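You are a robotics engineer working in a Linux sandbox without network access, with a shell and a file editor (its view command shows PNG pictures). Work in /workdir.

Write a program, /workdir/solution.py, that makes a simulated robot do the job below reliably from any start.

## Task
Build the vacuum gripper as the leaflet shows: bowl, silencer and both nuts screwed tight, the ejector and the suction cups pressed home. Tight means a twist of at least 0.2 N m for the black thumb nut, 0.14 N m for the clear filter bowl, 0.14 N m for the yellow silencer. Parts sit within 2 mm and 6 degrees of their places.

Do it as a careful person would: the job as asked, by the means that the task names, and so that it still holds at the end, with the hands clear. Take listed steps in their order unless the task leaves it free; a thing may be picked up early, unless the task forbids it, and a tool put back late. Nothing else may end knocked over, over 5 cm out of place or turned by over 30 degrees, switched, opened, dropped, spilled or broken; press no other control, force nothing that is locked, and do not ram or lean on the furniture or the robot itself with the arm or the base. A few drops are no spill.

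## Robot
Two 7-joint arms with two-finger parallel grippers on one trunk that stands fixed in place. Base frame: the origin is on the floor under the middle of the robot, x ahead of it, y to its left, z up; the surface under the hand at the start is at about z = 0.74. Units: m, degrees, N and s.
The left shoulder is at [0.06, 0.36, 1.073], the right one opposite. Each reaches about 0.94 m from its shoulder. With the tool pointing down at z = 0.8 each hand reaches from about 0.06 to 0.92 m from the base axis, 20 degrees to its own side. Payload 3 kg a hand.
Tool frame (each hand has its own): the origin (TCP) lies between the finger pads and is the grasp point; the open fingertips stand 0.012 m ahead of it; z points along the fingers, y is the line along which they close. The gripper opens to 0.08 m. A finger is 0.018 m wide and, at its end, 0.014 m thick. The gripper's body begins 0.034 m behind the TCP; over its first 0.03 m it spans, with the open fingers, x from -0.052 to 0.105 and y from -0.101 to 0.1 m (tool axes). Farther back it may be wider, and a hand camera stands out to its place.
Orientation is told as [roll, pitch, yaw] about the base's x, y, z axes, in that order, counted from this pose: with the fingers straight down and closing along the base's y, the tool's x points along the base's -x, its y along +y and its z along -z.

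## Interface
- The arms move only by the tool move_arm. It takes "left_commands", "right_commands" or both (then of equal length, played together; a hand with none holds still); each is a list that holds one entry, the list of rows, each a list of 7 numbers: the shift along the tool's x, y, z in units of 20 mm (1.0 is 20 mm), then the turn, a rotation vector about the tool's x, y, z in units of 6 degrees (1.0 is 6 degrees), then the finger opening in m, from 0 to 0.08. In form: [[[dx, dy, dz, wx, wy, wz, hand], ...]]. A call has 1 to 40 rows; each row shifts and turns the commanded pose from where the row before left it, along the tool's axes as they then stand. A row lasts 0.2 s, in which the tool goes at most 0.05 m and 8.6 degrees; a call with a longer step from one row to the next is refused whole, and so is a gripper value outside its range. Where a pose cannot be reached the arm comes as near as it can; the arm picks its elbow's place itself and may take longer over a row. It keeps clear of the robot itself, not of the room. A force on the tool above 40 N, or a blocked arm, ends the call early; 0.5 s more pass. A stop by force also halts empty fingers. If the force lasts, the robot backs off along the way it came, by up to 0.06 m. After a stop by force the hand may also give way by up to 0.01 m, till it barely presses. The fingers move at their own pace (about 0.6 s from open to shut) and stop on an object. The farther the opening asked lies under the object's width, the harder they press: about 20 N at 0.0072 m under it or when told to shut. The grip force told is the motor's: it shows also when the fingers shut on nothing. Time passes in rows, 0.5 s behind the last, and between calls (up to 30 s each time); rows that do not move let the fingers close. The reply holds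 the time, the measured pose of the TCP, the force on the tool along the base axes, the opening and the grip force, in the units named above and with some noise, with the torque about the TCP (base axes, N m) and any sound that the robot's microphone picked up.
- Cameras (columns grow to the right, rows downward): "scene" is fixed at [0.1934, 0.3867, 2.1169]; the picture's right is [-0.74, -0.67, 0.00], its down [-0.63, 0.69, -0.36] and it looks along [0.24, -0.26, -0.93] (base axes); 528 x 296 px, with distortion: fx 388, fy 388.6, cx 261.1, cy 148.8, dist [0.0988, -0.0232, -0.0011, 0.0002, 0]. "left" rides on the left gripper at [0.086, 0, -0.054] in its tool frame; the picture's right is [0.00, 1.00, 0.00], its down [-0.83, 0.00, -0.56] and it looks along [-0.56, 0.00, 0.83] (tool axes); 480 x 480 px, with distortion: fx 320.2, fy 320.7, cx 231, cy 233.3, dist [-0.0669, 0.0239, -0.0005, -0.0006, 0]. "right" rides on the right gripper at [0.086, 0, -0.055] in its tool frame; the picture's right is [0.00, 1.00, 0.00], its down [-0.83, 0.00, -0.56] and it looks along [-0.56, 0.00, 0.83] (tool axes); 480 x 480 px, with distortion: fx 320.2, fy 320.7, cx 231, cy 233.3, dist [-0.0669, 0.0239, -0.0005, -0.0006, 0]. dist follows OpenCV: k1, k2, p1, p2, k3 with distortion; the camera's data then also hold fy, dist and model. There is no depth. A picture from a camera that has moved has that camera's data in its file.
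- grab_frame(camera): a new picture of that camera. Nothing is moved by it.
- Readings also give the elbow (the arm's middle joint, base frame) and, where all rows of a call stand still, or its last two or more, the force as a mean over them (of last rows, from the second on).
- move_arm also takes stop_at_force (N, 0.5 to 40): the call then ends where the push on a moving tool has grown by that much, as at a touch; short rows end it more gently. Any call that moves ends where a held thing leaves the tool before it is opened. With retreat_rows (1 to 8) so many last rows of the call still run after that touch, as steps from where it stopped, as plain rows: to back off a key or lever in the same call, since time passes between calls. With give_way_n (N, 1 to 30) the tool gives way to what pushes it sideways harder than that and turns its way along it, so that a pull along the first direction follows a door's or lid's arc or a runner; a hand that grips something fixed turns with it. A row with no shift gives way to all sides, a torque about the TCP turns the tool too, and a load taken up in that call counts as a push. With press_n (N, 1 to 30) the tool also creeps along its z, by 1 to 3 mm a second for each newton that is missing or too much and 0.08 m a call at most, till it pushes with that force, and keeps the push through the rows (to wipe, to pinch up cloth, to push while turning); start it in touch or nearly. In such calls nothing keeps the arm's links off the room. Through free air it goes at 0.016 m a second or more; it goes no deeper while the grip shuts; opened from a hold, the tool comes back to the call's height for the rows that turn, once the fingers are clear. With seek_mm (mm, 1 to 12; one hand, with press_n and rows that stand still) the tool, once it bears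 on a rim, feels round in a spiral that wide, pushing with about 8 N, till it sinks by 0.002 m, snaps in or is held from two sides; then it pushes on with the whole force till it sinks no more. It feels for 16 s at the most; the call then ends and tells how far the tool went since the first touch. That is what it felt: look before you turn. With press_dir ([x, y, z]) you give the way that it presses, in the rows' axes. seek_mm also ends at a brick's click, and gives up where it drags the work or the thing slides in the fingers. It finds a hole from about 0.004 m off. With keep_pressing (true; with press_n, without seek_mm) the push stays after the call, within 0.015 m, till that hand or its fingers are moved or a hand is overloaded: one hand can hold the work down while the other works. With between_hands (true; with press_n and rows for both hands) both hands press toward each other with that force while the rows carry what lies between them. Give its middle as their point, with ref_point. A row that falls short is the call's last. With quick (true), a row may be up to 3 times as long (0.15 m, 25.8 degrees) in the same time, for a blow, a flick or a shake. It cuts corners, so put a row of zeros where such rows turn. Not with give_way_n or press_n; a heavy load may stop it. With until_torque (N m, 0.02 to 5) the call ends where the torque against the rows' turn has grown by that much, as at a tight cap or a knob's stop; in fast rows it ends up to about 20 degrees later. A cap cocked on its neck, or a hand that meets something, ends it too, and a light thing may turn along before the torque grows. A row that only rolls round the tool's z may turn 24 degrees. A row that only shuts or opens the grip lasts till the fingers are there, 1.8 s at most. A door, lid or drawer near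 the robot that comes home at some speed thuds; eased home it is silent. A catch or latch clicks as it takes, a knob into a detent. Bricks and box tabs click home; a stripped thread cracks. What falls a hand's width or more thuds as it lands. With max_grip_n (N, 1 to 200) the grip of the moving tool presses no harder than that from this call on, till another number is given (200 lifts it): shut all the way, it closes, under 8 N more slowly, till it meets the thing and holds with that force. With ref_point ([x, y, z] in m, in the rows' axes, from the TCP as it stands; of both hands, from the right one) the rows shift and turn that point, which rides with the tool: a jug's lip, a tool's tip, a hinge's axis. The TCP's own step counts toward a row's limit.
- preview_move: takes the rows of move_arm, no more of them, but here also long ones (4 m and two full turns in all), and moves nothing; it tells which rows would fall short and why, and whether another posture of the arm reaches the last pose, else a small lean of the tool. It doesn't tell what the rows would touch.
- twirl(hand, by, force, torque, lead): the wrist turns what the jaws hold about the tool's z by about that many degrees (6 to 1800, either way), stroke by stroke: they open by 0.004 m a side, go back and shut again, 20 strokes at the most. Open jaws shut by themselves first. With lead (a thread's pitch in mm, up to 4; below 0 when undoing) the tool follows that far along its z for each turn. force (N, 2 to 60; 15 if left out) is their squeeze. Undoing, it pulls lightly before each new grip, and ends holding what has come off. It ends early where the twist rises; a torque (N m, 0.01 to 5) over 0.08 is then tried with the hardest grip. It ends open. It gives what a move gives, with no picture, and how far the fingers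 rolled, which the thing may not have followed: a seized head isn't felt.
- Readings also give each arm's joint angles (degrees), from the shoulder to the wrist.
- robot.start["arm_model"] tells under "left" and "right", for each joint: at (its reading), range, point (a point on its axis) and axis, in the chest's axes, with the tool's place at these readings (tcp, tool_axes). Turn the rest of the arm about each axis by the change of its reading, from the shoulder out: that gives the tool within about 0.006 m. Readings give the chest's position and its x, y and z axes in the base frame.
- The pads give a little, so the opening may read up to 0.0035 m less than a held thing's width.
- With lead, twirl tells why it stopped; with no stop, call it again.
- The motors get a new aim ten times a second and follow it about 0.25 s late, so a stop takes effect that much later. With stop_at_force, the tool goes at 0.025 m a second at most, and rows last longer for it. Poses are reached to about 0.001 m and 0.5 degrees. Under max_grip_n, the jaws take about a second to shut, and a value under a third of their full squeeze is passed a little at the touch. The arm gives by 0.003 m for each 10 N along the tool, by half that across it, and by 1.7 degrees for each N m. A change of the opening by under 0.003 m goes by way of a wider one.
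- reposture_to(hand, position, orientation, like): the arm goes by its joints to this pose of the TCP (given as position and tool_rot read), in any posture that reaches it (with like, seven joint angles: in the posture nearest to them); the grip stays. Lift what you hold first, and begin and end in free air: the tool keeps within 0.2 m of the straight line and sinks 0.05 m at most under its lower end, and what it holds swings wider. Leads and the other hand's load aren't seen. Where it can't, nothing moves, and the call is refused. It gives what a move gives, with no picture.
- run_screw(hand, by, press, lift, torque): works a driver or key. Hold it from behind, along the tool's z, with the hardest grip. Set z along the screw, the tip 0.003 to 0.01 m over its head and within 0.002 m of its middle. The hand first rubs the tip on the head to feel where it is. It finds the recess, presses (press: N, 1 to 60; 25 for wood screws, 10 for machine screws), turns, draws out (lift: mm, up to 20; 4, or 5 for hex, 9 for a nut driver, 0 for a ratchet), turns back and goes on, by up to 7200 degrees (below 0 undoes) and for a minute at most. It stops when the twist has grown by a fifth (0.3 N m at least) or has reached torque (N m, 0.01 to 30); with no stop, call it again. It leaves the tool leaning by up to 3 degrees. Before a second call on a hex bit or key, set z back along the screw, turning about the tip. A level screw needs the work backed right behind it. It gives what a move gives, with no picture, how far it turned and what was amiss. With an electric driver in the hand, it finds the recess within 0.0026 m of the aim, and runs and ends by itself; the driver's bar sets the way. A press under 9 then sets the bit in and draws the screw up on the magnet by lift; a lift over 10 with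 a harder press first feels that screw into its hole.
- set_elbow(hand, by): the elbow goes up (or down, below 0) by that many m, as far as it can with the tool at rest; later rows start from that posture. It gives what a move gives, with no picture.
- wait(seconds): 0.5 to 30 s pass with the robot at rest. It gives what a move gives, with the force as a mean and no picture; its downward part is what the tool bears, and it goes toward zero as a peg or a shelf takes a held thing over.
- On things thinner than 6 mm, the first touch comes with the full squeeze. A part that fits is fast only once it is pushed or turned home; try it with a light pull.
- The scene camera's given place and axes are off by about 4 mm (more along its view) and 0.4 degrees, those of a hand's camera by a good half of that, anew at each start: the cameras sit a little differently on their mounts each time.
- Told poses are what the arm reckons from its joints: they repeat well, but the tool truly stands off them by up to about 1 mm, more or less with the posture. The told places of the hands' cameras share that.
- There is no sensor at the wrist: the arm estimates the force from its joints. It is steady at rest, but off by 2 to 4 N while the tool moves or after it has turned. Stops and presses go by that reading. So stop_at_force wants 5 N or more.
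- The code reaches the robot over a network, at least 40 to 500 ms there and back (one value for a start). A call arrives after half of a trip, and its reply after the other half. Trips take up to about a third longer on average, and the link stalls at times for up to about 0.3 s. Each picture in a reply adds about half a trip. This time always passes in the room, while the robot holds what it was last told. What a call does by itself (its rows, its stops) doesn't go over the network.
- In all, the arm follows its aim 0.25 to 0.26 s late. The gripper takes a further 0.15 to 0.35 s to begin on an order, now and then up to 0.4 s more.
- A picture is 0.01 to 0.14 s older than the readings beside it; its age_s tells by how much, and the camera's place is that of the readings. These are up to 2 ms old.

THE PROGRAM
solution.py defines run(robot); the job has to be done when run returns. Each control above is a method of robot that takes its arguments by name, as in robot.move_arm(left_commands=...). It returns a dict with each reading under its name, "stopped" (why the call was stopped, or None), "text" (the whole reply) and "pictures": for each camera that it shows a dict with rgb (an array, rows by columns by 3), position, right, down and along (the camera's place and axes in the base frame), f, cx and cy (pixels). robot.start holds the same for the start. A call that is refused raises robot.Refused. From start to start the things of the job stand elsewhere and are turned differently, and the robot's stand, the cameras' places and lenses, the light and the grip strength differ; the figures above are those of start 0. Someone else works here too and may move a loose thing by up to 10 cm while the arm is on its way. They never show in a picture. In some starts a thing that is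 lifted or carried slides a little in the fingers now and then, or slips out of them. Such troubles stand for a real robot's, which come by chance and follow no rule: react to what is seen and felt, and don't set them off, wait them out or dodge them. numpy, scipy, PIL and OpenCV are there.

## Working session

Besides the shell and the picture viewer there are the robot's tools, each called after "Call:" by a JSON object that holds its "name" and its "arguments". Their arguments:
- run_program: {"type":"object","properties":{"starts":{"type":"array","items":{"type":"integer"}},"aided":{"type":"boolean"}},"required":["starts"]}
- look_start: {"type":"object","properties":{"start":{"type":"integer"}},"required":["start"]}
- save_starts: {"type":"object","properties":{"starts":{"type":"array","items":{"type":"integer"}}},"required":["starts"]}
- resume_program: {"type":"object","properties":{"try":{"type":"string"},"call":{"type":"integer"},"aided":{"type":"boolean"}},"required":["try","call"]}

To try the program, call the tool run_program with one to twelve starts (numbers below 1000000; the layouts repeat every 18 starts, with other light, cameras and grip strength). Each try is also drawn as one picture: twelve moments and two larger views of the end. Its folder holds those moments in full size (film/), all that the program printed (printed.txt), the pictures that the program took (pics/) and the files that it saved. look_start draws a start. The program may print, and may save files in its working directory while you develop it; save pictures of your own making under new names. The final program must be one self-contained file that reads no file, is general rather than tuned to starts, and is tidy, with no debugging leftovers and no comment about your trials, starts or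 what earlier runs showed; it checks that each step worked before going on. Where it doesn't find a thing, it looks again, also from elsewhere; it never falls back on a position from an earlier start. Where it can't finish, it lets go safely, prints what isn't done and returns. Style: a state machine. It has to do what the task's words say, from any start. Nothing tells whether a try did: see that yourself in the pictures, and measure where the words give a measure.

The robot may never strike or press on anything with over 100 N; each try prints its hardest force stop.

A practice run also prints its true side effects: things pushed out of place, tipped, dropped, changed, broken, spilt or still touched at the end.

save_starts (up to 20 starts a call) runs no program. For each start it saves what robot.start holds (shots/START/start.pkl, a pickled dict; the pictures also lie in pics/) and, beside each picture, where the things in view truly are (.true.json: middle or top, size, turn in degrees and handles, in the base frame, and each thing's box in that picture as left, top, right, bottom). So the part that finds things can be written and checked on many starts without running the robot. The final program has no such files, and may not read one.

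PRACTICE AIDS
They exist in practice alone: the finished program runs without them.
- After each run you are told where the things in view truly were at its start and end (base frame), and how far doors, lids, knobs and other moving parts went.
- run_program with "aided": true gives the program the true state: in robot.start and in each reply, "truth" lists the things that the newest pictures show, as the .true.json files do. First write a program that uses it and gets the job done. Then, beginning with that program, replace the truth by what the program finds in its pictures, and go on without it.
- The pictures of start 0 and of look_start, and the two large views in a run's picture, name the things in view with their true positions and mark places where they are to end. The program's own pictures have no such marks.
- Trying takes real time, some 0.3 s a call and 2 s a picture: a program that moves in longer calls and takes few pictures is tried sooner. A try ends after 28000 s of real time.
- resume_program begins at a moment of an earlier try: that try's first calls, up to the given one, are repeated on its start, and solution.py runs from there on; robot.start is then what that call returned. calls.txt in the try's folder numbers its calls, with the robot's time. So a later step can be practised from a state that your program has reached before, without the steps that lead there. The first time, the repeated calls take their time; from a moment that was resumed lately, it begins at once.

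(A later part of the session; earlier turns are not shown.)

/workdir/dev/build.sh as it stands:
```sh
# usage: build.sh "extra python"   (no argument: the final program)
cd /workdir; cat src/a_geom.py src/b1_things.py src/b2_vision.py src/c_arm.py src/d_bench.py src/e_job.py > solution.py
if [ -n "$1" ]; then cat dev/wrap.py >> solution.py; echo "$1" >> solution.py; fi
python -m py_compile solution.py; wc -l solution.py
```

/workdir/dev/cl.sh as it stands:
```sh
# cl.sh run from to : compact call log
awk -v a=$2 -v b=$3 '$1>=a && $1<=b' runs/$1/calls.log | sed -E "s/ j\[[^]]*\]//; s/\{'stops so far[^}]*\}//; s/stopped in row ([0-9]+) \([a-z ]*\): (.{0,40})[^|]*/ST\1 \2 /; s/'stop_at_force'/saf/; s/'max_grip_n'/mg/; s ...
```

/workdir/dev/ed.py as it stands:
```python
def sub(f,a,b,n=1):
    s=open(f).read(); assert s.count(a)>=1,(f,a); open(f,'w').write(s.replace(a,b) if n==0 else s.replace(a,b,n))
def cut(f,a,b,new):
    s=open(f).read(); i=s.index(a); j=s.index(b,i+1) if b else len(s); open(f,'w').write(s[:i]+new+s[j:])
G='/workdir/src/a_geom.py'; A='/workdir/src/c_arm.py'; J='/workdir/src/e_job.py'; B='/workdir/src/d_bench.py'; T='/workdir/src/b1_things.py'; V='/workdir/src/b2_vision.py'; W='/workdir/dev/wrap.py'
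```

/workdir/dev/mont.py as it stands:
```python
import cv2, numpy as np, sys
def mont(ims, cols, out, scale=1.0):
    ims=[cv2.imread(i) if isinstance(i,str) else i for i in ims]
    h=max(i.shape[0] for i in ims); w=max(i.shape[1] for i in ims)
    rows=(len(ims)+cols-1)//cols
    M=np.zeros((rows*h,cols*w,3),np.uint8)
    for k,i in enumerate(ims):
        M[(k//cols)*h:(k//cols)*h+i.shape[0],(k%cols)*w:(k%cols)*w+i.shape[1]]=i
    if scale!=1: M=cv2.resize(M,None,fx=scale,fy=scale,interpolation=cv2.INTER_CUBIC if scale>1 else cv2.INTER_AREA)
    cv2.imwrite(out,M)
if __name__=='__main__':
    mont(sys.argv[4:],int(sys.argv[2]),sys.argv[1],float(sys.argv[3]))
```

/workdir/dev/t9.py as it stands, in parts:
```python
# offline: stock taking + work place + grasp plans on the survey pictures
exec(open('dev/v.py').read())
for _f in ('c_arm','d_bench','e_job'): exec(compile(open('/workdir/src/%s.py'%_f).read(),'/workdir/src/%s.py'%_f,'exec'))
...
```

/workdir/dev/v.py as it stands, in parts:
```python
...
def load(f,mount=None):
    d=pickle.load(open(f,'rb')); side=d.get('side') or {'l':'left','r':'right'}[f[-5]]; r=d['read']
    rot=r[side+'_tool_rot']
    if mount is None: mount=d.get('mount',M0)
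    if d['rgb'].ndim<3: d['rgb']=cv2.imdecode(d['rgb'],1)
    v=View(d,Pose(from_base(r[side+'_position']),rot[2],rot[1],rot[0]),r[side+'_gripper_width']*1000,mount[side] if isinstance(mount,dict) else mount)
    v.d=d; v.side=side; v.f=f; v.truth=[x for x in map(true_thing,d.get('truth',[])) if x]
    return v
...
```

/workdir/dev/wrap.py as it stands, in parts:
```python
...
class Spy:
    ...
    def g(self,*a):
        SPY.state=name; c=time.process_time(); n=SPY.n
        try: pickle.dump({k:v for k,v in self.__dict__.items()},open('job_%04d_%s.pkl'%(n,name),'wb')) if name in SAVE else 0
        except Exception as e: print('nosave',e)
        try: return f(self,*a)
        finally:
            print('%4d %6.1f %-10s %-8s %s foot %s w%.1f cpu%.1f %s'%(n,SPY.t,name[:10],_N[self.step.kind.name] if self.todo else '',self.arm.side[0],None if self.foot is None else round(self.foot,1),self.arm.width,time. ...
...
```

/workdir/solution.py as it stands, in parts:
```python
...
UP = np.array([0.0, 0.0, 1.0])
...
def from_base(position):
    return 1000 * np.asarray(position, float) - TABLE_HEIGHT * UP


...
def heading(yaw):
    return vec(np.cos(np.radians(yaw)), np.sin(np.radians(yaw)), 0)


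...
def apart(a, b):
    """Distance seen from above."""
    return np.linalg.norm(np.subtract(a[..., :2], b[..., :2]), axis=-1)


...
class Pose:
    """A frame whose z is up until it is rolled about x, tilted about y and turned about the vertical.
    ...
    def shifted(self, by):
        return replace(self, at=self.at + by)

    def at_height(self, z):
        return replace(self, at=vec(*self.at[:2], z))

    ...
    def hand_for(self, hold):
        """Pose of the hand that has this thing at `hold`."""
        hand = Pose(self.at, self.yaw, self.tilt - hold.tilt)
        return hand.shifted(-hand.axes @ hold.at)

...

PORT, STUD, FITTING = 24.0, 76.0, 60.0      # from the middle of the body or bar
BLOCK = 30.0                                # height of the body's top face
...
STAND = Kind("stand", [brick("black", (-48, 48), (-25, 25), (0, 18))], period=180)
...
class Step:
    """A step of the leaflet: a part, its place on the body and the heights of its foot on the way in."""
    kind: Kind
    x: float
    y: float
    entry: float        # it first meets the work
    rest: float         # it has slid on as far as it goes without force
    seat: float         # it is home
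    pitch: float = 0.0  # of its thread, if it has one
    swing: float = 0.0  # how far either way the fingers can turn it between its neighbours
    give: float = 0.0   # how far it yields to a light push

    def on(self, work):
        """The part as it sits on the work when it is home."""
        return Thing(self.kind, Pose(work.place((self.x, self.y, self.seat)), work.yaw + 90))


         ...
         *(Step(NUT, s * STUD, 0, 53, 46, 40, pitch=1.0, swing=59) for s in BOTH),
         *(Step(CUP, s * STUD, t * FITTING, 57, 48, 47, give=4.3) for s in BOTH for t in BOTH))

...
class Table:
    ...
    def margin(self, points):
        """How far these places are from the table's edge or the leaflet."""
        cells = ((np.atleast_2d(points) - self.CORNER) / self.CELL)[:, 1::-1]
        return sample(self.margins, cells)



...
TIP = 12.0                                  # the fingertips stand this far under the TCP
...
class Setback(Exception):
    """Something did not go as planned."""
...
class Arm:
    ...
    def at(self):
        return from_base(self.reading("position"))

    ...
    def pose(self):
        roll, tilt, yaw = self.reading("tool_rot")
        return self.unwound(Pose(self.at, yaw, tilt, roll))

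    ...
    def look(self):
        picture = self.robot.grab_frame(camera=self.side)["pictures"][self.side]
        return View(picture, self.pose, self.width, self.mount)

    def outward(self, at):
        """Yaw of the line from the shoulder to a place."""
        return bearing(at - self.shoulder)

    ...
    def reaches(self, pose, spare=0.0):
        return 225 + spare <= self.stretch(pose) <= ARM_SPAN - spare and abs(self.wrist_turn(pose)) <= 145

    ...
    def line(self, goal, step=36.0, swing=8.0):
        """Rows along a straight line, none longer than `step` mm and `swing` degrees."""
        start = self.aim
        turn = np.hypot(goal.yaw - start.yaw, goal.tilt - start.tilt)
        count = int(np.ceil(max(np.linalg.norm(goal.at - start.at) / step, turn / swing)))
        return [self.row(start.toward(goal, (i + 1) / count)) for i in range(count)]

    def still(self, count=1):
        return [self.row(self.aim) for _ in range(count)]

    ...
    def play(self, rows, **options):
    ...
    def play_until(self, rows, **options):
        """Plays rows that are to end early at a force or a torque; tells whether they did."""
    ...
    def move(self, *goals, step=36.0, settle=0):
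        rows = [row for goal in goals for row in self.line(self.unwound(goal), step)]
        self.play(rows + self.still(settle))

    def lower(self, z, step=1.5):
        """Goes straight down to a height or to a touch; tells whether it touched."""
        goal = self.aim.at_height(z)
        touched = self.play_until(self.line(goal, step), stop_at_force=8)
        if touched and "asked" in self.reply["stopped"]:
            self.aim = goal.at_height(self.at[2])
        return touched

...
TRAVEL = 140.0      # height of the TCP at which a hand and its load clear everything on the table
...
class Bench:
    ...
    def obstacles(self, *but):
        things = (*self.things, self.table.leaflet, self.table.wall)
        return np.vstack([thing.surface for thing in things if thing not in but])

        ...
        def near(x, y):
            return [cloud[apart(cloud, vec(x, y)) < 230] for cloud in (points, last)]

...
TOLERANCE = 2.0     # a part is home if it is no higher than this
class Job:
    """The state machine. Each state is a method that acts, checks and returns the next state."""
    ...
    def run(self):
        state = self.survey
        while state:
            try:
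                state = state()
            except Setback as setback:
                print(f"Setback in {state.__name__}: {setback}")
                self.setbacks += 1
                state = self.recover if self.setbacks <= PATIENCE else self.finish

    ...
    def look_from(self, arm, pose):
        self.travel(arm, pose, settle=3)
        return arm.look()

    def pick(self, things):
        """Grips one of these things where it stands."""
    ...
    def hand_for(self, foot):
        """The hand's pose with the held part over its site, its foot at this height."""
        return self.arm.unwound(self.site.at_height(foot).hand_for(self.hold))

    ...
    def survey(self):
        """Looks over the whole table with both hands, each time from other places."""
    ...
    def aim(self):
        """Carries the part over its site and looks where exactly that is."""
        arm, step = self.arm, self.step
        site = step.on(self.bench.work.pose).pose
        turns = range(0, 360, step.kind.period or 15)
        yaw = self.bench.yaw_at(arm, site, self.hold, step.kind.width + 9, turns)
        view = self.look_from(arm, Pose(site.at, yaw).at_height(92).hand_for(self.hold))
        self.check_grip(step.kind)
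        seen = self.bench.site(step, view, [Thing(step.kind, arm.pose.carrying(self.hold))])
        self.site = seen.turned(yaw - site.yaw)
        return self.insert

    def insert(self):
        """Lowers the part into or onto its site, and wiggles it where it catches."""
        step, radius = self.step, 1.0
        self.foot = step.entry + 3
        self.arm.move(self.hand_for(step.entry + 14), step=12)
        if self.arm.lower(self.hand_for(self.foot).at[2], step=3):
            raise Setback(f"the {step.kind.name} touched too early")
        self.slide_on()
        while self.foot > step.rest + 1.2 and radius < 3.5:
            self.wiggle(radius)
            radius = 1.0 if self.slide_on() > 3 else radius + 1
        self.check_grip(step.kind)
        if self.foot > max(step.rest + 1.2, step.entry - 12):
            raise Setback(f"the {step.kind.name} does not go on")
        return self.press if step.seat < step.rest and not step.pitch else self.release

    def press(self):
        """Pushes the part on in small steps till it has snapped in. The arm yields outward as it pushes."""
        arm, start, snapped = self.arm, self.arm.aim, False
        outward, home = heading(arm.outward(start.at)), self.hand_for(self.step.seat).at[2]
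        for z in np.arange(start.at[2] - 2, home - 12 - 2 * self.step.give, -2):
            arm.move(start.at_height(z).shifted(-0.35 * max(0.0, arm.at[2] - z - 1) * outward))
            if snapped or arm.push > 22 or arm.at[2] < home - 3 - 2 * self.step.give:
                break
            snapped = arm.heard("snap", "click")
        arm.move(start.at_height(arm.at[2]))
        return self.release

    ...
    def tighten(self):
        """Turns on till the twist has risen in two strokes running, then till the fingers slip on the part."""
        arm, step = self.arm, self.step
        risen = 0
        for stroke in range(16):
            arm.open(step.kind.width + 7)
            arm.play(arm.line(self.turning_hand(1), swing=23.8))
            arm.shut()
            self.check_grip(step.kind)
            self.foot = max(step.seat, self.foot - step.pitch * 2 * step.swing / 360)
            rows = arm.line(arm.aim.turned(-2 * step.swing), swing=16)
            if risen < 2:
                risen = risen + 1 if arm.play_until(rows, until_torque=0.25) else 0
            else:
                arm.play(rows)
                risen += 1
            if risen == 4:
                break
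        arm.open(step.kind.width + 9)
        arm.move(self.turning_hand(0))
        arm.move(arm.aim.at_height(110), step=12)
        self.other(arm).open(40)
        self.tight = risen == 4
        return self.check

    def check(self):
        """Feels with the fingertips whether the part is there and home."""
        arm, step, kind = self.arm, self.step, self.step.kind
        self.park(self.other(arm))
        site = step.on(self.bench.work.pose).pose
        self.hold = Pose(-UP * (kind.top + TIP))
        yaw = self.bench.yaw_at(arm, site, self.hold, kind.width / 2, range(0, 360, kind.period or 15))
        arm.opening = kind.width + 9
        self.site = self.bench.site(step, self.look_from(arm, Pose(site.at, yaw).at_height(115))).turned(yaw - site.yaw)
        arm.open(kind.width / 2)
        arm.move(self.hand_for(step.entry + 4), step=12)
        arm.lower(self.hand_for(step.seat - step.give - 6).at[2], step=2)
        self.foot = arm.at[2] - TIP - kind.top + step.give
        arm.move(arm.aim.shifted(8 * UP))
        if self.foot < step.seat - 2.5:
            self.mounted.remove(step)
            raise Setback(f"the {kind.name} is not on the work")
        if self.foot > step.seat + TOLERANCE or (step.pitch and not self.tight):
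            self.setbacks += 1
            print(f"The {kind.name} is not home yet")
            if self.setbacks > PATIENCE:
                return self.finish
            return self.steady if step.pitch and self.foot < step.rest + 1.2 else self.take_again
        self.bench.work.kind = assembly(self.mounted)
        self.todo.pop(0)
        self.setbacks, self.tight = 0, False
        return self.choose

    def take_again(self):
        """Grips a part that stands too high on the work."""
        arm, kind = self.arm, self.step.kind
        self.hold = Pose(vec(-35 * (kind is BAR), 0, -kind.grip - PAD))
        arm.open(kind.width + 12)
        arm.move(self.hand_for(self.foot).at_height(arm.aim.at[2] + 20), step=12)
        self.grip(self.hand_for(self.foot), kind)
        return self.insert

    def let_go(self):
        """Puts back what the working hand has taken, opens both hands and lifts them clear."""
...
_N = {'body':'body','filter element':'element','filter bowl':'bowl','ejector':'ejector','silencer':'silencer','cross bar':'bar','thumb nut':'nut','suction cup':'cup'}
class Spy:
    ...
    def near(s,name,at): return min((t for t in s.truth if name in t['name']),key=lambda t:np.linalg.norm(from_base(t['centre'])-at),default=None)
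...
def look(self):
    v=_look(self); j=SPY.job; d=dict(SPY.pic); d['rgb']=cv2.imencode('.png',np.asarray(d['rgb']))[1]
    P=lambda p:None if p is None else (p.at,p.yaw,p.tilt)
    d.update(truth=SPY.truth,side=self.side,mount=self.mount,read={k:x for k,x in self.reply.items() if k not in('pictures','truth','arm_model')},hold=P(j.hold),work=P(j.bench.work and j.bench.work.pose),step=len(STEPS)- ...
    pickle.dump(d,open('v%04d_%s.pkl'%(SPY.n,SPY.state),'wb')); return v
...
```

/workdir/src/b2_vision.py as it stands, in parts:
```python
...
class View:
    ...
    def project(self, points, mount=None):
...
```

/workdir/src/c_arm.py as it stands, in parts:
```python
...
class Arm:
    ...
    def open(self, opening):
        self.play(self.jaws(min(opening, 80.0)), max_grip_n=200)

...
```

View /workdir/view/a.png

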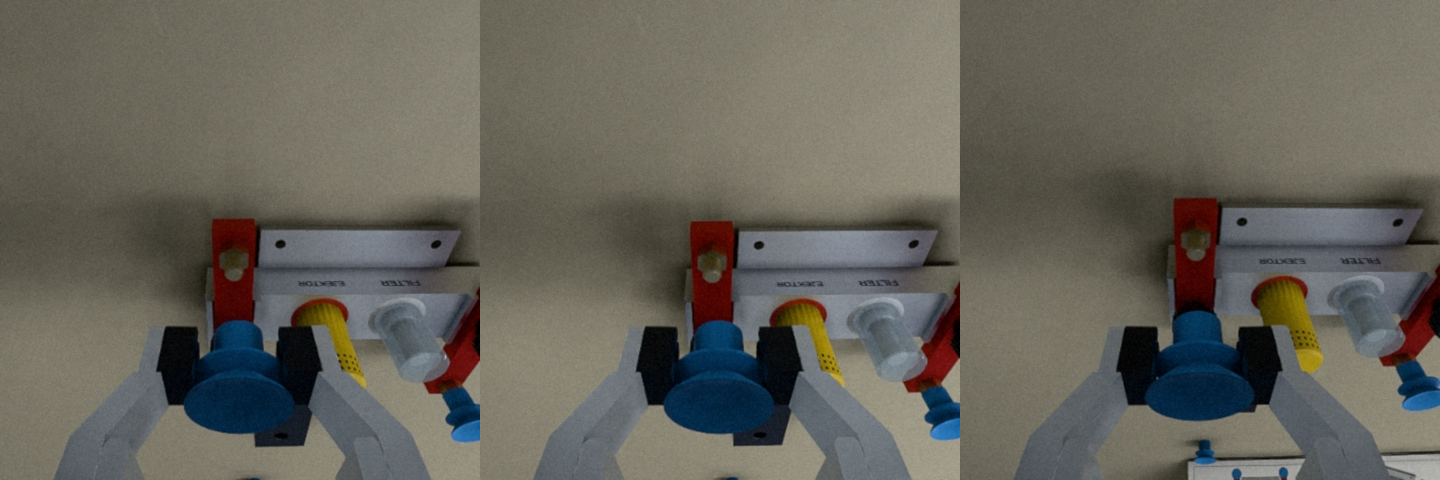

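```bash
cd /workdir; for r in "234 236" "255 257" "291 293" "329 331"; do sh dev/cl.sh 021_start59 $r 215; done; echo; sh dev/cl.sh 021_start60 590 592 200;  sh dev/cl.sh 021_start61 266 274 200; grep -h " aim " runs/021_start{58,60,61}/calls.log | grep -E "w(19|20)\." | sed -E 's/.*(n[0-9]+).*(F\[[^]]*\]).*( w[0-9.]+ g[0-9]+).*part-tcp/\1 \2 \3/' | cut -c1-100
```

```text
234 467.8 fetch l n8 {saf: 8} at[668.4 127.8 15.2] rot[-0.1, 0.0, -98.1] F[0.2, -0.2, -0.2] Tz-0.08 w36.3 g0 | [ 4.6 34.2 -2.2] foot 0 yaw -9 tilt 0 body[499. 71.] -93
235 469.2 fetch l n1 {mg: 30} at[668.3 127.9 15. ] rot[-0.1, 0.1, -98.6] F[0.8, -0.3, -0.2] Tz-0.11 w19.6 g27 | [ 4.7 34.1 -2. ] foot 0 yaw -9 tilt 0 body[499. 71.] -93
236 474.1 aim l n21 at[536.9 146.8 107. ] rot[-0.1, 0.1, -2.9] F[0.2, 1.7, -0.3] Tz-0.2 w19.6 g27 | [-34.9 2.2 -5. ] foot 84 yaw 87 tilt 4 body[499. 71.] -93
255 508.4 fetch l n8 {saf: 8} at[585.4 321.2 14.7] rot[-0.2, 0.1, -141.1] F[-0.8, -1.4, 0.4] Tz0.08 w36.1 g0 | [27.6 20.8 -1.7] foot 0 yaw -52 tilt 0 body[499. 71.] -93
256 509.8 fetch l n1 {mg: 30} at[585.6 321.3 14.7] rot[-0.2, 0.2, -141.1] F[-0.9, -1.3, 0.1] Tz0.05 w19.6 g28 | [26.4 20.7 -1.7] foot 0 yaw -51 tilt 0 body[499. 71.] -93
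257 512.6 aim l n19 at[513.3 129.9 139.6] rot[-0.2, 0.1, -165.6] F[0.2, -3.4, -1.4] Tz-0.17 w0.0 g25 {'heard': 'thud'} ST12 the held thing left the tool; the comman | [-10.3 17.1 -96.6] foot 30 yaw 87 tilt 0 body[49
291 570.2 fetch l n8 {saf: 8} at[622.3 294.2 13.9] rot[0.0, 0.1, 14.9] F[0.0, -0.3, 0.7] Tz-0.19 w36.1 g0 | [-34.3 -10.2 -0.9] foot 0 yaw -75 tilt 0 body[499. 71.] -93
292 572.2 fetch l n1 {mg: 30} at[622. 294.3 15.1] rot[0.0, 0.1, 14.9] F[-0.4, -0.7, 0.7] Tz-0.14 w19.6 g28 | [-34. -9.3 -2.1] foot 0 yaw -75 tilt 0 body[499. 71.] -93
293 575.6 aim l n34 at[566.8 191.8 139.3] rot[0.2, 0.1, -52.9] F[-1.1, -2.0, -1.2] Tz0.01 w0.0 g15 {'heard': 'thud'} ST14 the held thing left the tool; the comman | [-63.8 -44.8 -96.3] foot 30 yaw 87 tilt 0 body[499
329 632.9 fetch l n8 {saf: 8} at[526. 263.4 15.3] rot[0.0, 0.0, -20.3] F[-1.0, -0.4, 0.0] Tz-0.17 w36.3 g0 | [ 33. -11.4 -2.3] foot 0 yaw -110 tilt 0 body[499. 71.] -93
330 634.3 fetch l n1 {mg: 30} at[526.1 263.4 15.3] rot[0.1, 0.0, -20.3] F[-0.8, -0.5, 0.1] Tz-0.18 w19.6 g27 | [ 32.9 -12.4 -2.3] foot 0 yaw -110 tilt 0 body[499. 71.] -93
331 638.5 aim l n18 at[457.3 -2.8 107.2] rot[0.0, -0.1, -3.4] F[-2.5, 2.1, -1.2] Tz-0.2 w19.6 g27 | [35.7 -2.2 -5.2] foot 83 yaw -93 tilt 5 body[499. 71.] -93

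590 1212.5 fetch l n7 {saf: 8} at[465.5 102.9 16.3] rot[0.0, 0.1, -41.0] F[0.7, 0.7, 0.1] Tz-0.04 w43.9 g0 | [ 0.5 0.1 -4.3] foot 0 yaw 162 tilt 0 body[324. 19.] 88
591 1214.3 fetch l n1 {mg: 30} at[465.4 103. 16.4] rot[0.1, 0.1, -41.0] F[0.5, 0.8, 0.4] Tz-0.07 w25.6 g21 | [-0.4 -1. -3.4] foot 0 yaw 162 tilt 2 body[324. 19.] 88
592 1218.6 aim l n18 at[257.8 -53.9 108.1] rot[0.0, 0.0, -17.3] F[0.6, 1.8, 0.9] Tz0.09 w25.2 g21 | [ 0.2 -0.1 -2.1] foot 91 yaw -163 tilt 9 body[324. 19.] 88
266 565.9 aim l n27 at[405.9 -56.6 105.2] rot[0.1, -0.3, 178.7] F[0.7, -1.7, 3.3] Tz-0.3 w19.5 g27 | [35.1 -1.4 -0.2] foot 92 yaw -92 tilt 0 body[444. 19.] -91
268 567.8 insert l n3 at[405.1 -57.5 80.4] rot[0.2, -0.2, 178.7] F[-0.2, -3.0, 2.6] Tz-0.29 w19.5 g26 | [35.9 -0.5 -0.4] foot 67 yaw -92 tilt 0 body[444. 19.] -91
269 569.4 insert l n4 {saf: 8} at[405.5 -57.4 69.5] rot[0.1, -0.2, 178.7] F[0.4, 0.7, -1.0] Tz-0.01 w19.5 g26 | [35.5 -0.6 -0.5] foot 56 yaw -92 tilt 0 body[444. 19.] -91
270 574.3 insert l n20 {saf: 8} at[406. -56.7 40.7] rot[0.2, -0.2, 178.7] F[-0.2, -1.6, -1.1] Tz-0.17 w19.5 g26 ST20 changed by as much | [34. -1.3 5.3] foot 23 yaw -91 tilt 8 body[444. 18.] -92
271 575.5 release l n1 {mg: 200} at[406.1 -56.7 40.7] rot[0.2, -0.2, 178.7] F[-0.1, -1.5, -0.3] Tz-0.16 w28.5 g0 | [35.9 -1.3 2.3] foot 30 yaw -91 tilt 0 body[444. 18.] -92
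272 577.5 release l n6 at[405.7 -57. 105.2] rot[0.2, -0.2, 178.7] F[-0.8, -1.3, -0.2] Tz0.05 w28.5 g0 | [ 36.3 -1. -62.2] foot 30 yaw -91 tilt 0 body[444. 18.] -92
273 579.7 check l n7 at[441.8 -58.2 115.1] rot[0.2, -0.2, 178.7] F[0.4, 0.1, 0.4] Tz0.07 w28.5 g0 | [ 0.2 0.2 -72.1] foot 30 yaw -91 tilt 0 body[444. 18.] -92
n25 F[-0.1, 1.0, -0.8]  w19.5 g28[-36.2   1.3  -2.3] foot 91 yaw -92 tilt 0 body[433.  72.] 88
n15 F[0.0, -2.2, -0.7]  w19.5 g29[-34.1   1.6  -0.4] foot 92 yaw -92 tilt 0 body[433.  72.] 88
n25 F[-0.9, -0.6, -0.4]  w19.5 g21[-35.6   2.5  -0.2] foot 91 yaw 86 tilt 0 body[326.  20.] 86
n20 F[-0.3, 0.3, -1.6]  w19.5 g21[-35.9   1.4  -0.5] foot 90 yaw -93 tilt 0 body[326.  20.] 86
n32 F[-3.7, -4.1, 4.6]  w19.5 g26[33.  -1.5 -1.7] foot 92 yaw 89 tilt 0 body[445.  18.] -92
n27 F[0.7, -1.7, 3.3]  w19.5 g27[35.1 -1.4 -0.2] foot 92 yaw -92 tilt 0 body[444.  19.] -91
```

```bash
cd /workdir; cat > dev/tt.py <<'E'
# per tighten: part's turn relative to the body in each stroke
import sys,re,numpy as np
for d in sys.argv[1:]:
    out=[];prev=None
    for l in open(d+'/calls.log'):
        w=l.split()
        if w[2]!='tighten':
            if out: print(d[-2:],first,side,'w%s'%wd,' '.join(out)); out=[]
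            prev=None; continue
        m=re.search(r'rot\[(.*?)\].*Tz(\S+) w(\S+) g(\d+).*foot (\S+) yaw (\S+) tilt (\d+) body\[.*?\] (\S+)',l)
        if not m: continue
        cur=(eval(m[1])[2],int(m[6])-int(m[8]),int(m[8]))
        if prev and int(m[4])>8 and 'max_grip' not in l:
            if not out: first=w[0]; side=w[4]; wd=m[3]+'g'+m[4]
            wr=lambda a:(a+180)%360-180
            out.append('%s%.0f/%d%s%s'%('' if 'until' in l else 'P',wr(prev[0]-cur[0]),wr(prev[1]-cur[1]),'!' if 'torque' in l.split('stopped')[-1] and 'stopped' in l else 'F' if 'stopped' in l else '','(%s)'%m[2] if 'stopped' in l or 'until' not in l else ''))
        prev=cur
E
python dev/tt.py runs/021*; grep -h -o "stopped in row.*" runs/021*/calls.log | grep -i torque | head -1 | cut -c1-200
```

```text
58 106 r w25.8g26 89/89!(0.36) 94/94 56/56!(0.1) 20/14!(0.0) P93/3(0.42) P93/0(0.31)
58 196 l w25.3g27 94/94 50/29!(-0.19) 5/2!(0.04) P94/10(0.33) P94/-1(0.32)
58 301 r w24.0g26 118/118 69/76!(0.09) 14/6!(-0.05) P118/5(0.4) P118/3(0.33)
58 365 l w24.0g27 118/118 118/118 42/42!(0.07) 21/20!(-0.31) P118/6(0.18) P118/2(0.07)
59 108 l w25.5g28 94/94 54/33!(-0.03) 8/0!(-0.07) P94/8(0.38) P94/0(0.39)
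59 200 r w25.3g28 94/95 64/65!(0.02) 4/5!(-0.07) P94/5(0.4) P94/0(0.24)
59 382 l w24.2g27 118/118 52/43!(0.09) 18/21!(-0.03) P118/10(0.24) P118/2(0.34)
59 445 r w23.7g28 118/118 60/59!(0.15) 4/5!(-0.12) P118/19(0.45) P118/0(0.51)
60 106 r w25.6g21 94/95 94/94 48/37!(-0.06) 3/0!(-0.04) P94/0(0.41) P93/-1(0.2)
60 200 l w25.4g21 94/93 53/41!(-0.02) 9/-7!(-0.01) P94/6(0.26) P94/0(0.26)
60 304 r w23.7g21 110/109!(0.02) 27/27!(0.11) P77/28F(0.21)
60 365 r w23.9g21 16/0!(0.08) 18/0!(0.13) P118/6(0.44) P118/1(0.29)
60 425 l w24.1g22 66/66!(0.33) 118/119 118/118 84/85!(0.13) 5/9!(0.19) P118/13(0.25) P118/1(0.23)
61 109 l w25.6g26 94/95 94/94 94/42 3/1!(0.02) 3/-14!(0.15) P94/14(0.29) P94/1(0.33)
61 210 r w25.3g26 94/93 41/37!(0.07) 2/4!(-0.1) P94/4(0.42) P94/0(0.34)
61 317 l w23.7g26 118/118 7/11!(-0.15) 12/5!(-0.22) P118/5(0.08) P118/2(0.02)
61 380 r w23.7g26 118/119 118/119 52/50!(-0.08) 18/6!(0.09) P118/4(0.18) P118/2(0.37)
stopped in row 6 (right hand): the torque grew by the amount asked; the commanded pose is now the measured one | part-tcp[  0.1   0.7 -14. ] foot 31 yaw 2 tilt 0 body[433.  72.] 91
```

```bash
cd /workdir; python - <<'E'
exec(open('dev/ed.py').read())
sub(T,"24.0, 76.0, 60.0 ","24.0, 76.0, 58.0 ")
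sub(T,"""    give: float = 0.0   # how far it yields to a light push
""","")
sub(T,", give=4.3)",")")
sub(J,"home - 12 - 2 * self.step.give","home - 16")
sub(J,"if snapped or arm.push > 22 or arm.at[2] < home - 3 - 2 * self.step.give:","if snapped or arm.push > 20 or arm.at[2] < home - 6:")
cut(J,"        arm.lower(self.hand_for(step.seat - step.give","            self.setbacks += 1",'''        touched = arm.lower(self.hand_for(step.seat - 8).at[2], step=2)
        self.foot = arm.at[2] - TIP - kind.top
        arm.move(arm.aim.shifted(8 * UP))
        if not touched or self.foot < step.seat - 6:
            self.mounted.remove(step)
            raise Setback(f"the {kind.name} is not on the work")
        if abs(self.foot - step.seat) > TOLERANCE or (step.pitch and not self.tight):
''')
sub(J,'''        return self.insert

    def insert(self):
        """Lowers the part into or onto its site, and wiggles it where it catches."""
        step, radius = self.step, 1.0
        self.foot = step.entry + 3
        self.arm.move(self.hand_for(step.entry + 14), step=12)
        if self.arm.lower(self.hand_for(self.foot).at[2], step=3):
            raise Setback(f"the {step.kind.name} touched too early")
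''','''        self.foot = step.entry + 3
        arm.move(self.hand_for(step.entry + 14), step=12)
        if arm.lower(self.hand_for(self.foot).at[2], step=3):
            raise Setback(f"the {step.kind.name} touched too early")
        return self.insert

    def insert(self):
        """Lowers the part into or onto its site, and wiggles it where it catches."""
        step, radius = self.step, 1.0
''')
sub(J,"""        arm.open(kind.width + 12)
""","""        self.foot = max(self.foot, self.step.seat)
        arm.open(kind.width + 12)
""")
sub(J,"""            else:
                arm.play(rows)
                risen += 1
""","""            else:
                risen = 2 if arm.play_until(rows) else risen + 1
""")
E
cat > dev/exp3.py <<'E'

def run(robot):
    global SPY
    SPY=Spy(robot); job=SPY.job=Job(SPY); B=job.bench; rng=np.random.default_rng(1)
    try:
        SPY.state='survey'; job.survey()
        for thing in [t for t in B.loose if t.kind is not STAND]:
            SPY.state='fetch'
            try: job.pick([thing])
            except Setback as e: print('skip',thing.kind.name,e); job.load=None; job.let_go(); continue
            arm=job.arm; pts=B.obstacles(thing)
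            c=[thing.middle+r*heading(a) for r in (40,80) for a in range(0,360,20)]
            goal=max(c,key=lambda p:min(apart(pts,p).min(),B.table.margin(p)[0]-60))
            up=arm.aim.at_height(TRAVEL); arm.move(up)
            rows=arm.line(up.shifted((goal-thing.middle)*(1,1,0)),step=14); arm.opening=thing.kind.width+12
            for r in rows[-2:]: r[6]=arm.opening/1000
            with suppress(Setback): arm.play(rows+arm.still(8),max_grip_n=200)
            SPY.state='drop'; arm.look(); t=SPY.near(_N[thing.kind.name],goal)
            print(thing.kind.name,t and (t['tilt'],t['yaw'],(from_base(t['centre'])-goal*(1,1,0)).round(),t['foot_top_z']))
            thing.pose=Pose(from_base(t['centre'])*(1,1,0) if t else goal*(1,1,0),thing.pose.yaw); job.load=None
            if t:
                SPY.state='near'
                for turn in (-40,40):
                    h=Pose(thing.pose.at+85*UP,arm.outward(thing.pose.at)-45*arm.sign+turn)
                    if arm.reaches(h) and B.table.margin(h.at)[0]>60: job.look_from(arm,h)
        SPY.state='again'; job.survey()
    except Exception: traceback.print_exc(file=__import__('sys').stdout)
    print('\n'*2500)
E
sh dev/build.sh "SCREW=True"; cat dev/exp3.py >> solution.py
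```

```text
1328 solution.py
```

Call:
{"name": "run_program", "arguments": {"starts": [62,63,64,65], "aided": true}}

```text
start 62: the program ran to its end; ended at 431 s after 200 calls; force stops 0; side effects: none; picture: runs/022_start62/film.png
truly, at the start (base frame, m): silver gripper body middle [0.735, 0.154, 0.766], turned 78.0 degrees; red cross bar middle [0.661, 0.354, 0.753], turned -176.0 degrees; red cross bar middle [0.472, 0.341, 0.753], turned 177.0 degrees; white filter element middle [0.797, -0.075, 0.764], turned -170.0 degrees; black thumb nut middle [0.777, 0.492, 0.748], turned -29.0 degrees; black thumb nut middle [0.527, 0.444, 0.748], turned -28.0 degrees; blue suction cup middle [0.453, -0.259, 0.752], turned 98.0 degrees; blue suction cup middle [0.404, 0.016, 0.752], turned 67.0 degrees; blue suction cup middle [0.851, -0.058, 0.752], turned 49.0 degrees; blue suction cup middle [0.658, -0.095, 0.752], turned 20.0 degrees; red ejector cartridge middle [0.623, 0.124, 0.764], turned 28.0 degrees; clear filter bowl middle [0.57, 0.182, 0.758], turned -149.0 degrees; yellow silencer middle [0.619, 0.068, 0.763], turned 110.0 degrees; black cartridge stand middle [0.605, -0.01, 0.749], turned -90.0 degrees; leaflet middle [0.934, 0.22, 0.873], turned -84.0 degrees
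truly, at the end (base frame, m): silver gripper body middle [0.735, 0.154, 0.766], turned 78.0 degrees; red cross bar middle [0.622, 0.34, 0.753], turned -176.0 degrees; red cross bar middle [0.463, 0.302, 0.753], turned 177.0 degrees; white filter element middle [0.764, -0.163, 0.746], turned 138.0 degrees; black thumb nut middle [0.778, 0.491, 0.748], turned -22.0 degrees; black thumb nut middle [0.542, 0.524, 0.748], turned -28.0 degrees; blue suction cup middle [0.323, -0.105, 0.752], turned -6.0 degrees; blue suction cup middle [0.438, 0.015, 0.752], turned 66.0 degrees; blue suction cup middle [0.864, -0.131, 0.752], turned 48.0 degrees; blue suction cup middle [0.645, -0.149, 0.752], turned 9.0 degrees; red ejector cartridge middle [0.641, 0.184, 0.746], turned 68.0 degrees; clear filter bowl middle [0.503, 0.156, 0.758], turned -149.0 degrees; yellow silencer middle [0.589, 0.091, 0.763], turned 110.0 degrees; black cartridge stand middle [0.605, -0.01, 0.749], turned -90.0 degrees

start 63: the program ran to its end; ended at 375 s after 207 calls; force stops 0; side effects: none; picture: runs/022_start63/film.png
truly, at the start (base frame, m): silver gripper body middle [0.599, 0.138, 0.766], turned -117.0 degrees; red cross bar middle [0.517, 0.448, 0.753], turned 45.0 degrees; red cross bar middle [0.77, 0.407, 0.753], turned -12.0 degrees; white filter element middle [0.755, 0.055, 0.764], turned 168.0 degrees; black thumb nut middle [0.635, 0.469, 0.748], turned -17.0 degrees; black thumb nut middle [0.661, 0.302, 0.748], turned -72.0 degrees; blue suction cup middle [0.435, -0.227, 0.752], turned -32.0 degrees; blue suction cup middle [0.377, -0.081, 0.752], turned -76.0 degrees; blue suction cup middle [0.58, -0.188, 0.752], turned -52.0 degrees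; blue suction cup middle [0.658, -0.041, 0.752], turned 24.0 degrees; red ejector cartridge middle [0.426, 0.051, 0.764], turned -156.0 degrees; clear filter bowl middle [0.721, 0.236, 0.758], turned -25.0 degrees; yellow silencer middle [0.742, -0.209, 0.763], turned 143.0 degrees; black cartridge stand middle [0.555, -0.06, 0.749], turned -90.0 degrees
truly, at the end (base frame, m): silver gripper body middle [0.599, 0.138, 0.766], turned -117.0 degrees; red cross bar middle [0.504, 0.371, 0.753], turned 45.0 degrees; red cross bar middle [0.803, 0.46, 0.753], turned -12.0 degrees; white filter element middle [0.669, 0.045, 0.746], turned -146.0 degrees; black thumb nut middle [0.628, 0.513, 0.748], turned -18.0 degrees; black thumb nut middle [0.658, 0.331, 0.748], turned -72.0 degrees; blue suction cup middle [0.531, -0.297, 0.752], turned 152.0 degrees; blue suction cup middle [0.375, 0.032, 0.752], turned -173.0 degrees; blue suction cup middle [0.663, -0.283, 0.752], turned -61.0 degrees; blue suction cup middle [0.807, -0.233, 0.752], turned 33.0 degrees; red ejector cartridge middle [0.404, 0.092, 0.746], turned -100.0 degrees; clear filter bowl middle [0.689, 0.249, 0.758], turned -21.0 degrees; yellow silencer middle [0.708, -0.272, 0.753], turned -126.0 degrees; black cartridge stand middle [0.555, -0.06, 0.749], turned -90.0 degrees

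start 64: the program ran to its end; ended at 344 s after 205 calls; force stops 0; side effects: none; picture: runs/022_start64/film.png
truly, at the start (base frame, m): silver gripper body middle [0.628, 0.233, 0.766], turned 172.0 degrees; red cross bar middle [0.613, 0.409, 0.753], turned 25.0 degrees; red cross bar middle [0.418, 0.38, 0.753], turned 111.0 degrees; white filter element middle [0.576, 0.133, 0.764], turned -91.0 degrees; black thumb nut middle [0.681, 0.032, 0.748], turned -92.0 degrees; black thumb nut middle [0.606, 0.535, 0.748], turned -18.0 degrees; blue suction cup middle [0.452, -0.076, 0.752], turned -160.0 degrees; blue suction cup middle [0.65, 0.125, 0.752], turned 55.0 degrees; blue suction cup middle [0.722, -0.223, 0.752], turned 69.0 degrees; blue suction cup middle [0.606, -0.202, 0.752], turned 121.0 degrees; red ejector cartridge middle [0.58, -0.12, 0.764], turned 80.0 degrees; clear filter bowl middle [0.654, -0.32, 0.758], turned 67.0 degrees; yellow silencer middle [0.695, -0.141, 0.763], turned 63.0 degrees; black cartridge stand middle [0.555, -0.06, 0.749], turned -90.0 degrees; leaflet middle [0.913, 0.046, 0.873], turned -91.0 degrees
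truly, at the end (base frame, m): silver gripper body middle [0.628, 0.233, 0.766], turned 172.0 degrees; red cross bar middle [0.677, 0.408, 0.753], turned 26.0 degrees; red cross bar middle [0.48, 0.422, 0.753], turned 112.0 degrees; white filter element middle [0.519, 0.116, 0.746], turned -176.0 degrees; black thumb nut middle [0.652, 0.033, 0.748], turned -91.0 degrees; black thumb nut middle [0.541, 0.534, 0.748], turned -17.0 degrees; blue suction cup middle [0.463, -0.152, 0.752], turned -106.0 degrees; blue suction cup middle [0.605, 0.109, 0.752], turned 77.0 degrees; blue suction cup middle [0.688, -0.305, 0.752], turned 39.0 degrees; blue suction cup middle [0.6, -0.23, 0.752], turned 132.0 degrees; red ejector cartridge middle [0.505, -0.192, 0.746], turned 147.0 degrees; clear filter bowl middle [0.634, -0.352, 0.758], turned 68.0 degrees; yellow silencer middle [0.69, -0.113, 0.763], turned 62.0 degrees; black cartridge stand middle [0.555, -0.06, 0.749], turned -90.0 degrees

start 65: the program ran to its end; ended at 366 s after 203 calls; force stops 0; side effects: none; picture: runs/022_start65/film.png
truly, at the start (base frame, m): silver gripper body middle [0.599, 0.109, 0.766], turned -82.0 degrees; red cross bar middle [0.533, 0.301, 0.753], turned -52.0 degrees; red cross bar middle [0.414, 0.147, 0.753], turned 45.0 degrees; white filter element middle [0.445, 0.008, 0.764], turned 35.0 degrees; black thumb nut middle [0.671, 0.359, 0.748], turned -37.0 degrees; black thumb nut middle [0.701, 0.508, 0.748], turned -77.0 degrees; blue suction cup middle [0.358, -0.144, 0.752], turned 88.0 degrees; blue suction cup middle [0.51, -0.249, 0.752], turned -138.0 degrees; blue suction cup middle [0.698, -0.077, 0.752], turned -81.0 degrees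; blue suction cup middle [0.452, -0.056, 0.752], turned 109.0 degrees; red ejector cartridge middle [0.739, -0.064, 0.764], turned -179.0 degrees; clear filter bowl middle [0.648, -0.146, 0.758], turned -59.0 degrees; yellow silencer middle [0.499, -0.132, 0.763], turned 100.0 degrees; black cartridge stand middle [0.555, -0.06, 0.749], turned -90.0 degrees; leaflet middle [0.908, 0.142, 0.873], turned -88.0 degrees
truly, at the end (base frame, m): silver gripper body middle [0.599, 0.109, 0.766], turned -82.0 degrees; red cross bar middle [0.499, 0.364, 0.753], turned -52.0 degrees; red cross bar middle [0.428, 0.122, 0.753], turned 46.0 degrees; white filter element middle [0.37, 0.019, 0.746], turned 87.0 degrees; black thumb nut middle [0.658, 0.335, 0.748], turned -37.0 degrees; black thumb nut middle [0.751, 0.551, 0.748], turned -77.0 degrees; blue suction cup middle [0.487, -0.081, 0.752], turned 76.0 degrees; blue suction cup middle [0.444, -0.294, 0.752], turned -124.0 degrees; blue suction cup middle [0.707, -0.12, 0.752], turned -121.0 degrees; red ejector cartridge middle [0.688, 0.016, 0.746], turned -139.0 degrees; clear filter bowl middle [0.662, -0.218, 0.758], turned -59.0 degrees; yellow silencer middle [0.472, -0.154, 0.763], turned 100.0 degrees; black cartridge stand middle [0.555, -0.06, 0.749], turned -90.0 degrees
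```

```bash
cd /workdir; cat runs/022*/printed.txt | grep -E "^(filter|ejec|sil|cross|thumb|suct|skip)" | sed -E 's/array//; s/, \[0.*//; s/ +/ /g; s/\.0//; s/\.([],])/\1/g' | awk '{k=$1 $2; if ($1=="ejector"||$1=="silencer") k=$1; sub(/^[a-z ]+/,""); a[k]=a[k] " " $0} END {for (k in a) print k, a[k]}' | cut -c1-620; python - <<'E'
exec(open('dev/v.py').read())
ims=[]
for d in sorted(glob.glob('runs/022*')):
  for f in sorted(glob.glob(d+'/v*near.pkl')):
    v=load(f); t=min(v.d['truth'],key=lambda t:apart(from_base(t['centre']),v.hand.at))
    if t['tilt']>10 and ('cup' not in t['name'] or '62' in d or '63' in d):
        c=v.project(from_base(t['centre'])); im=cv2.getRectSubPix(np.ascontiguousarray(v.d['rgb'][...,::-1]),(130,130),tuple(map(float,c))); im=cv2.resize(im,(195,195),interpolation=cv2.INTER_CUBIC)
        cv2.putText(im,'%s %d'%(d[-2:],t['tilt']),(2,14),0,.5,(0,0,0)); ims.append((t['name'],im))
ims.sort(key=lambda p:p[0]); mont([i for _,i in ims],8,'view/a.png'); print(len(ims))
E
```

```text
crossbar  (0, -176, ([-2, -0, 13]) (0, 177, ([-2, 1, 13]) (0, -12, ([ -7, -16, 13]) (0, 45, ([ 1, 1, 13]) (0, 26, ([-16, -0, 13]) (0, -52, ([ 5, -7, 13]) (0, 46, ([-6, 10, 13])
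suctioncup  (69, 9, ([26, 16, 12]) (0, 48, ([-1, 6, 12]) (69, 9, ([153, 96, 12]) (0, 66, ([-7, -1, 12]) (0, -61, ([ 90, -55, 12]) (180, 152, ([ 35, -18, 12]) (0, -61, ([ -8, -163, 12]) (180, -173, ([-42, 43, 12]) (0, 132, ([ 1, 11, 12]) (69, 77, ([-7, -2, 12]) (180, 39, ([-48, -4, 12]) (180, -106, ([ 42, -51, 12]) (0, 88, ([-55, -89, 12]) (69, -121, ([15, -4, 12]) (69, -124, ([-81, 33, 12]) (0, 76, ([89, -7, 12])
ejector  (90, 68, ([ 32, -19, 6]) (90, -100, ([-29, 1, 6]) (90, 147, ([-13, -21, 6]) (90, -139, ([-12, 11, 6])
skipcross  
filterbowl  (0, -149, ([ 8, 1, 18]) (0, -21, ([ 5, -1, 18]) (0, 68, ([ 0, 3, 18]) (0, -59, ([-0, 7, 18])
filterelement  (90, 138, ([-19, -9, 6]) (90, -146, ([-11, 17, 6]) (90, -176, ([ 4, 36, 6]) (90, 87, ([-38, -3, 6])
thumbnut  (0, -22, ([ 41, -71, 8]) (0, -28, ([1, 0, 8]) (0, -72, ([ 4, -11, 8]) (0, -18, ([-0, 4, 8]) (0, -91, ([11, 1, 8]) (0, -17, ([16, -1, 8]) (0, -37, ([ 7, 11, 8]) (0, -77, ([-11, -9, 8])
silencer  (0, 110, ([ 0, -3, 23]) (90, -126, ([ 27, -11, 13]) (0, 62, ([ 2, -12, 23]) (0, 100, ([ 3, 3, 23])
26
```

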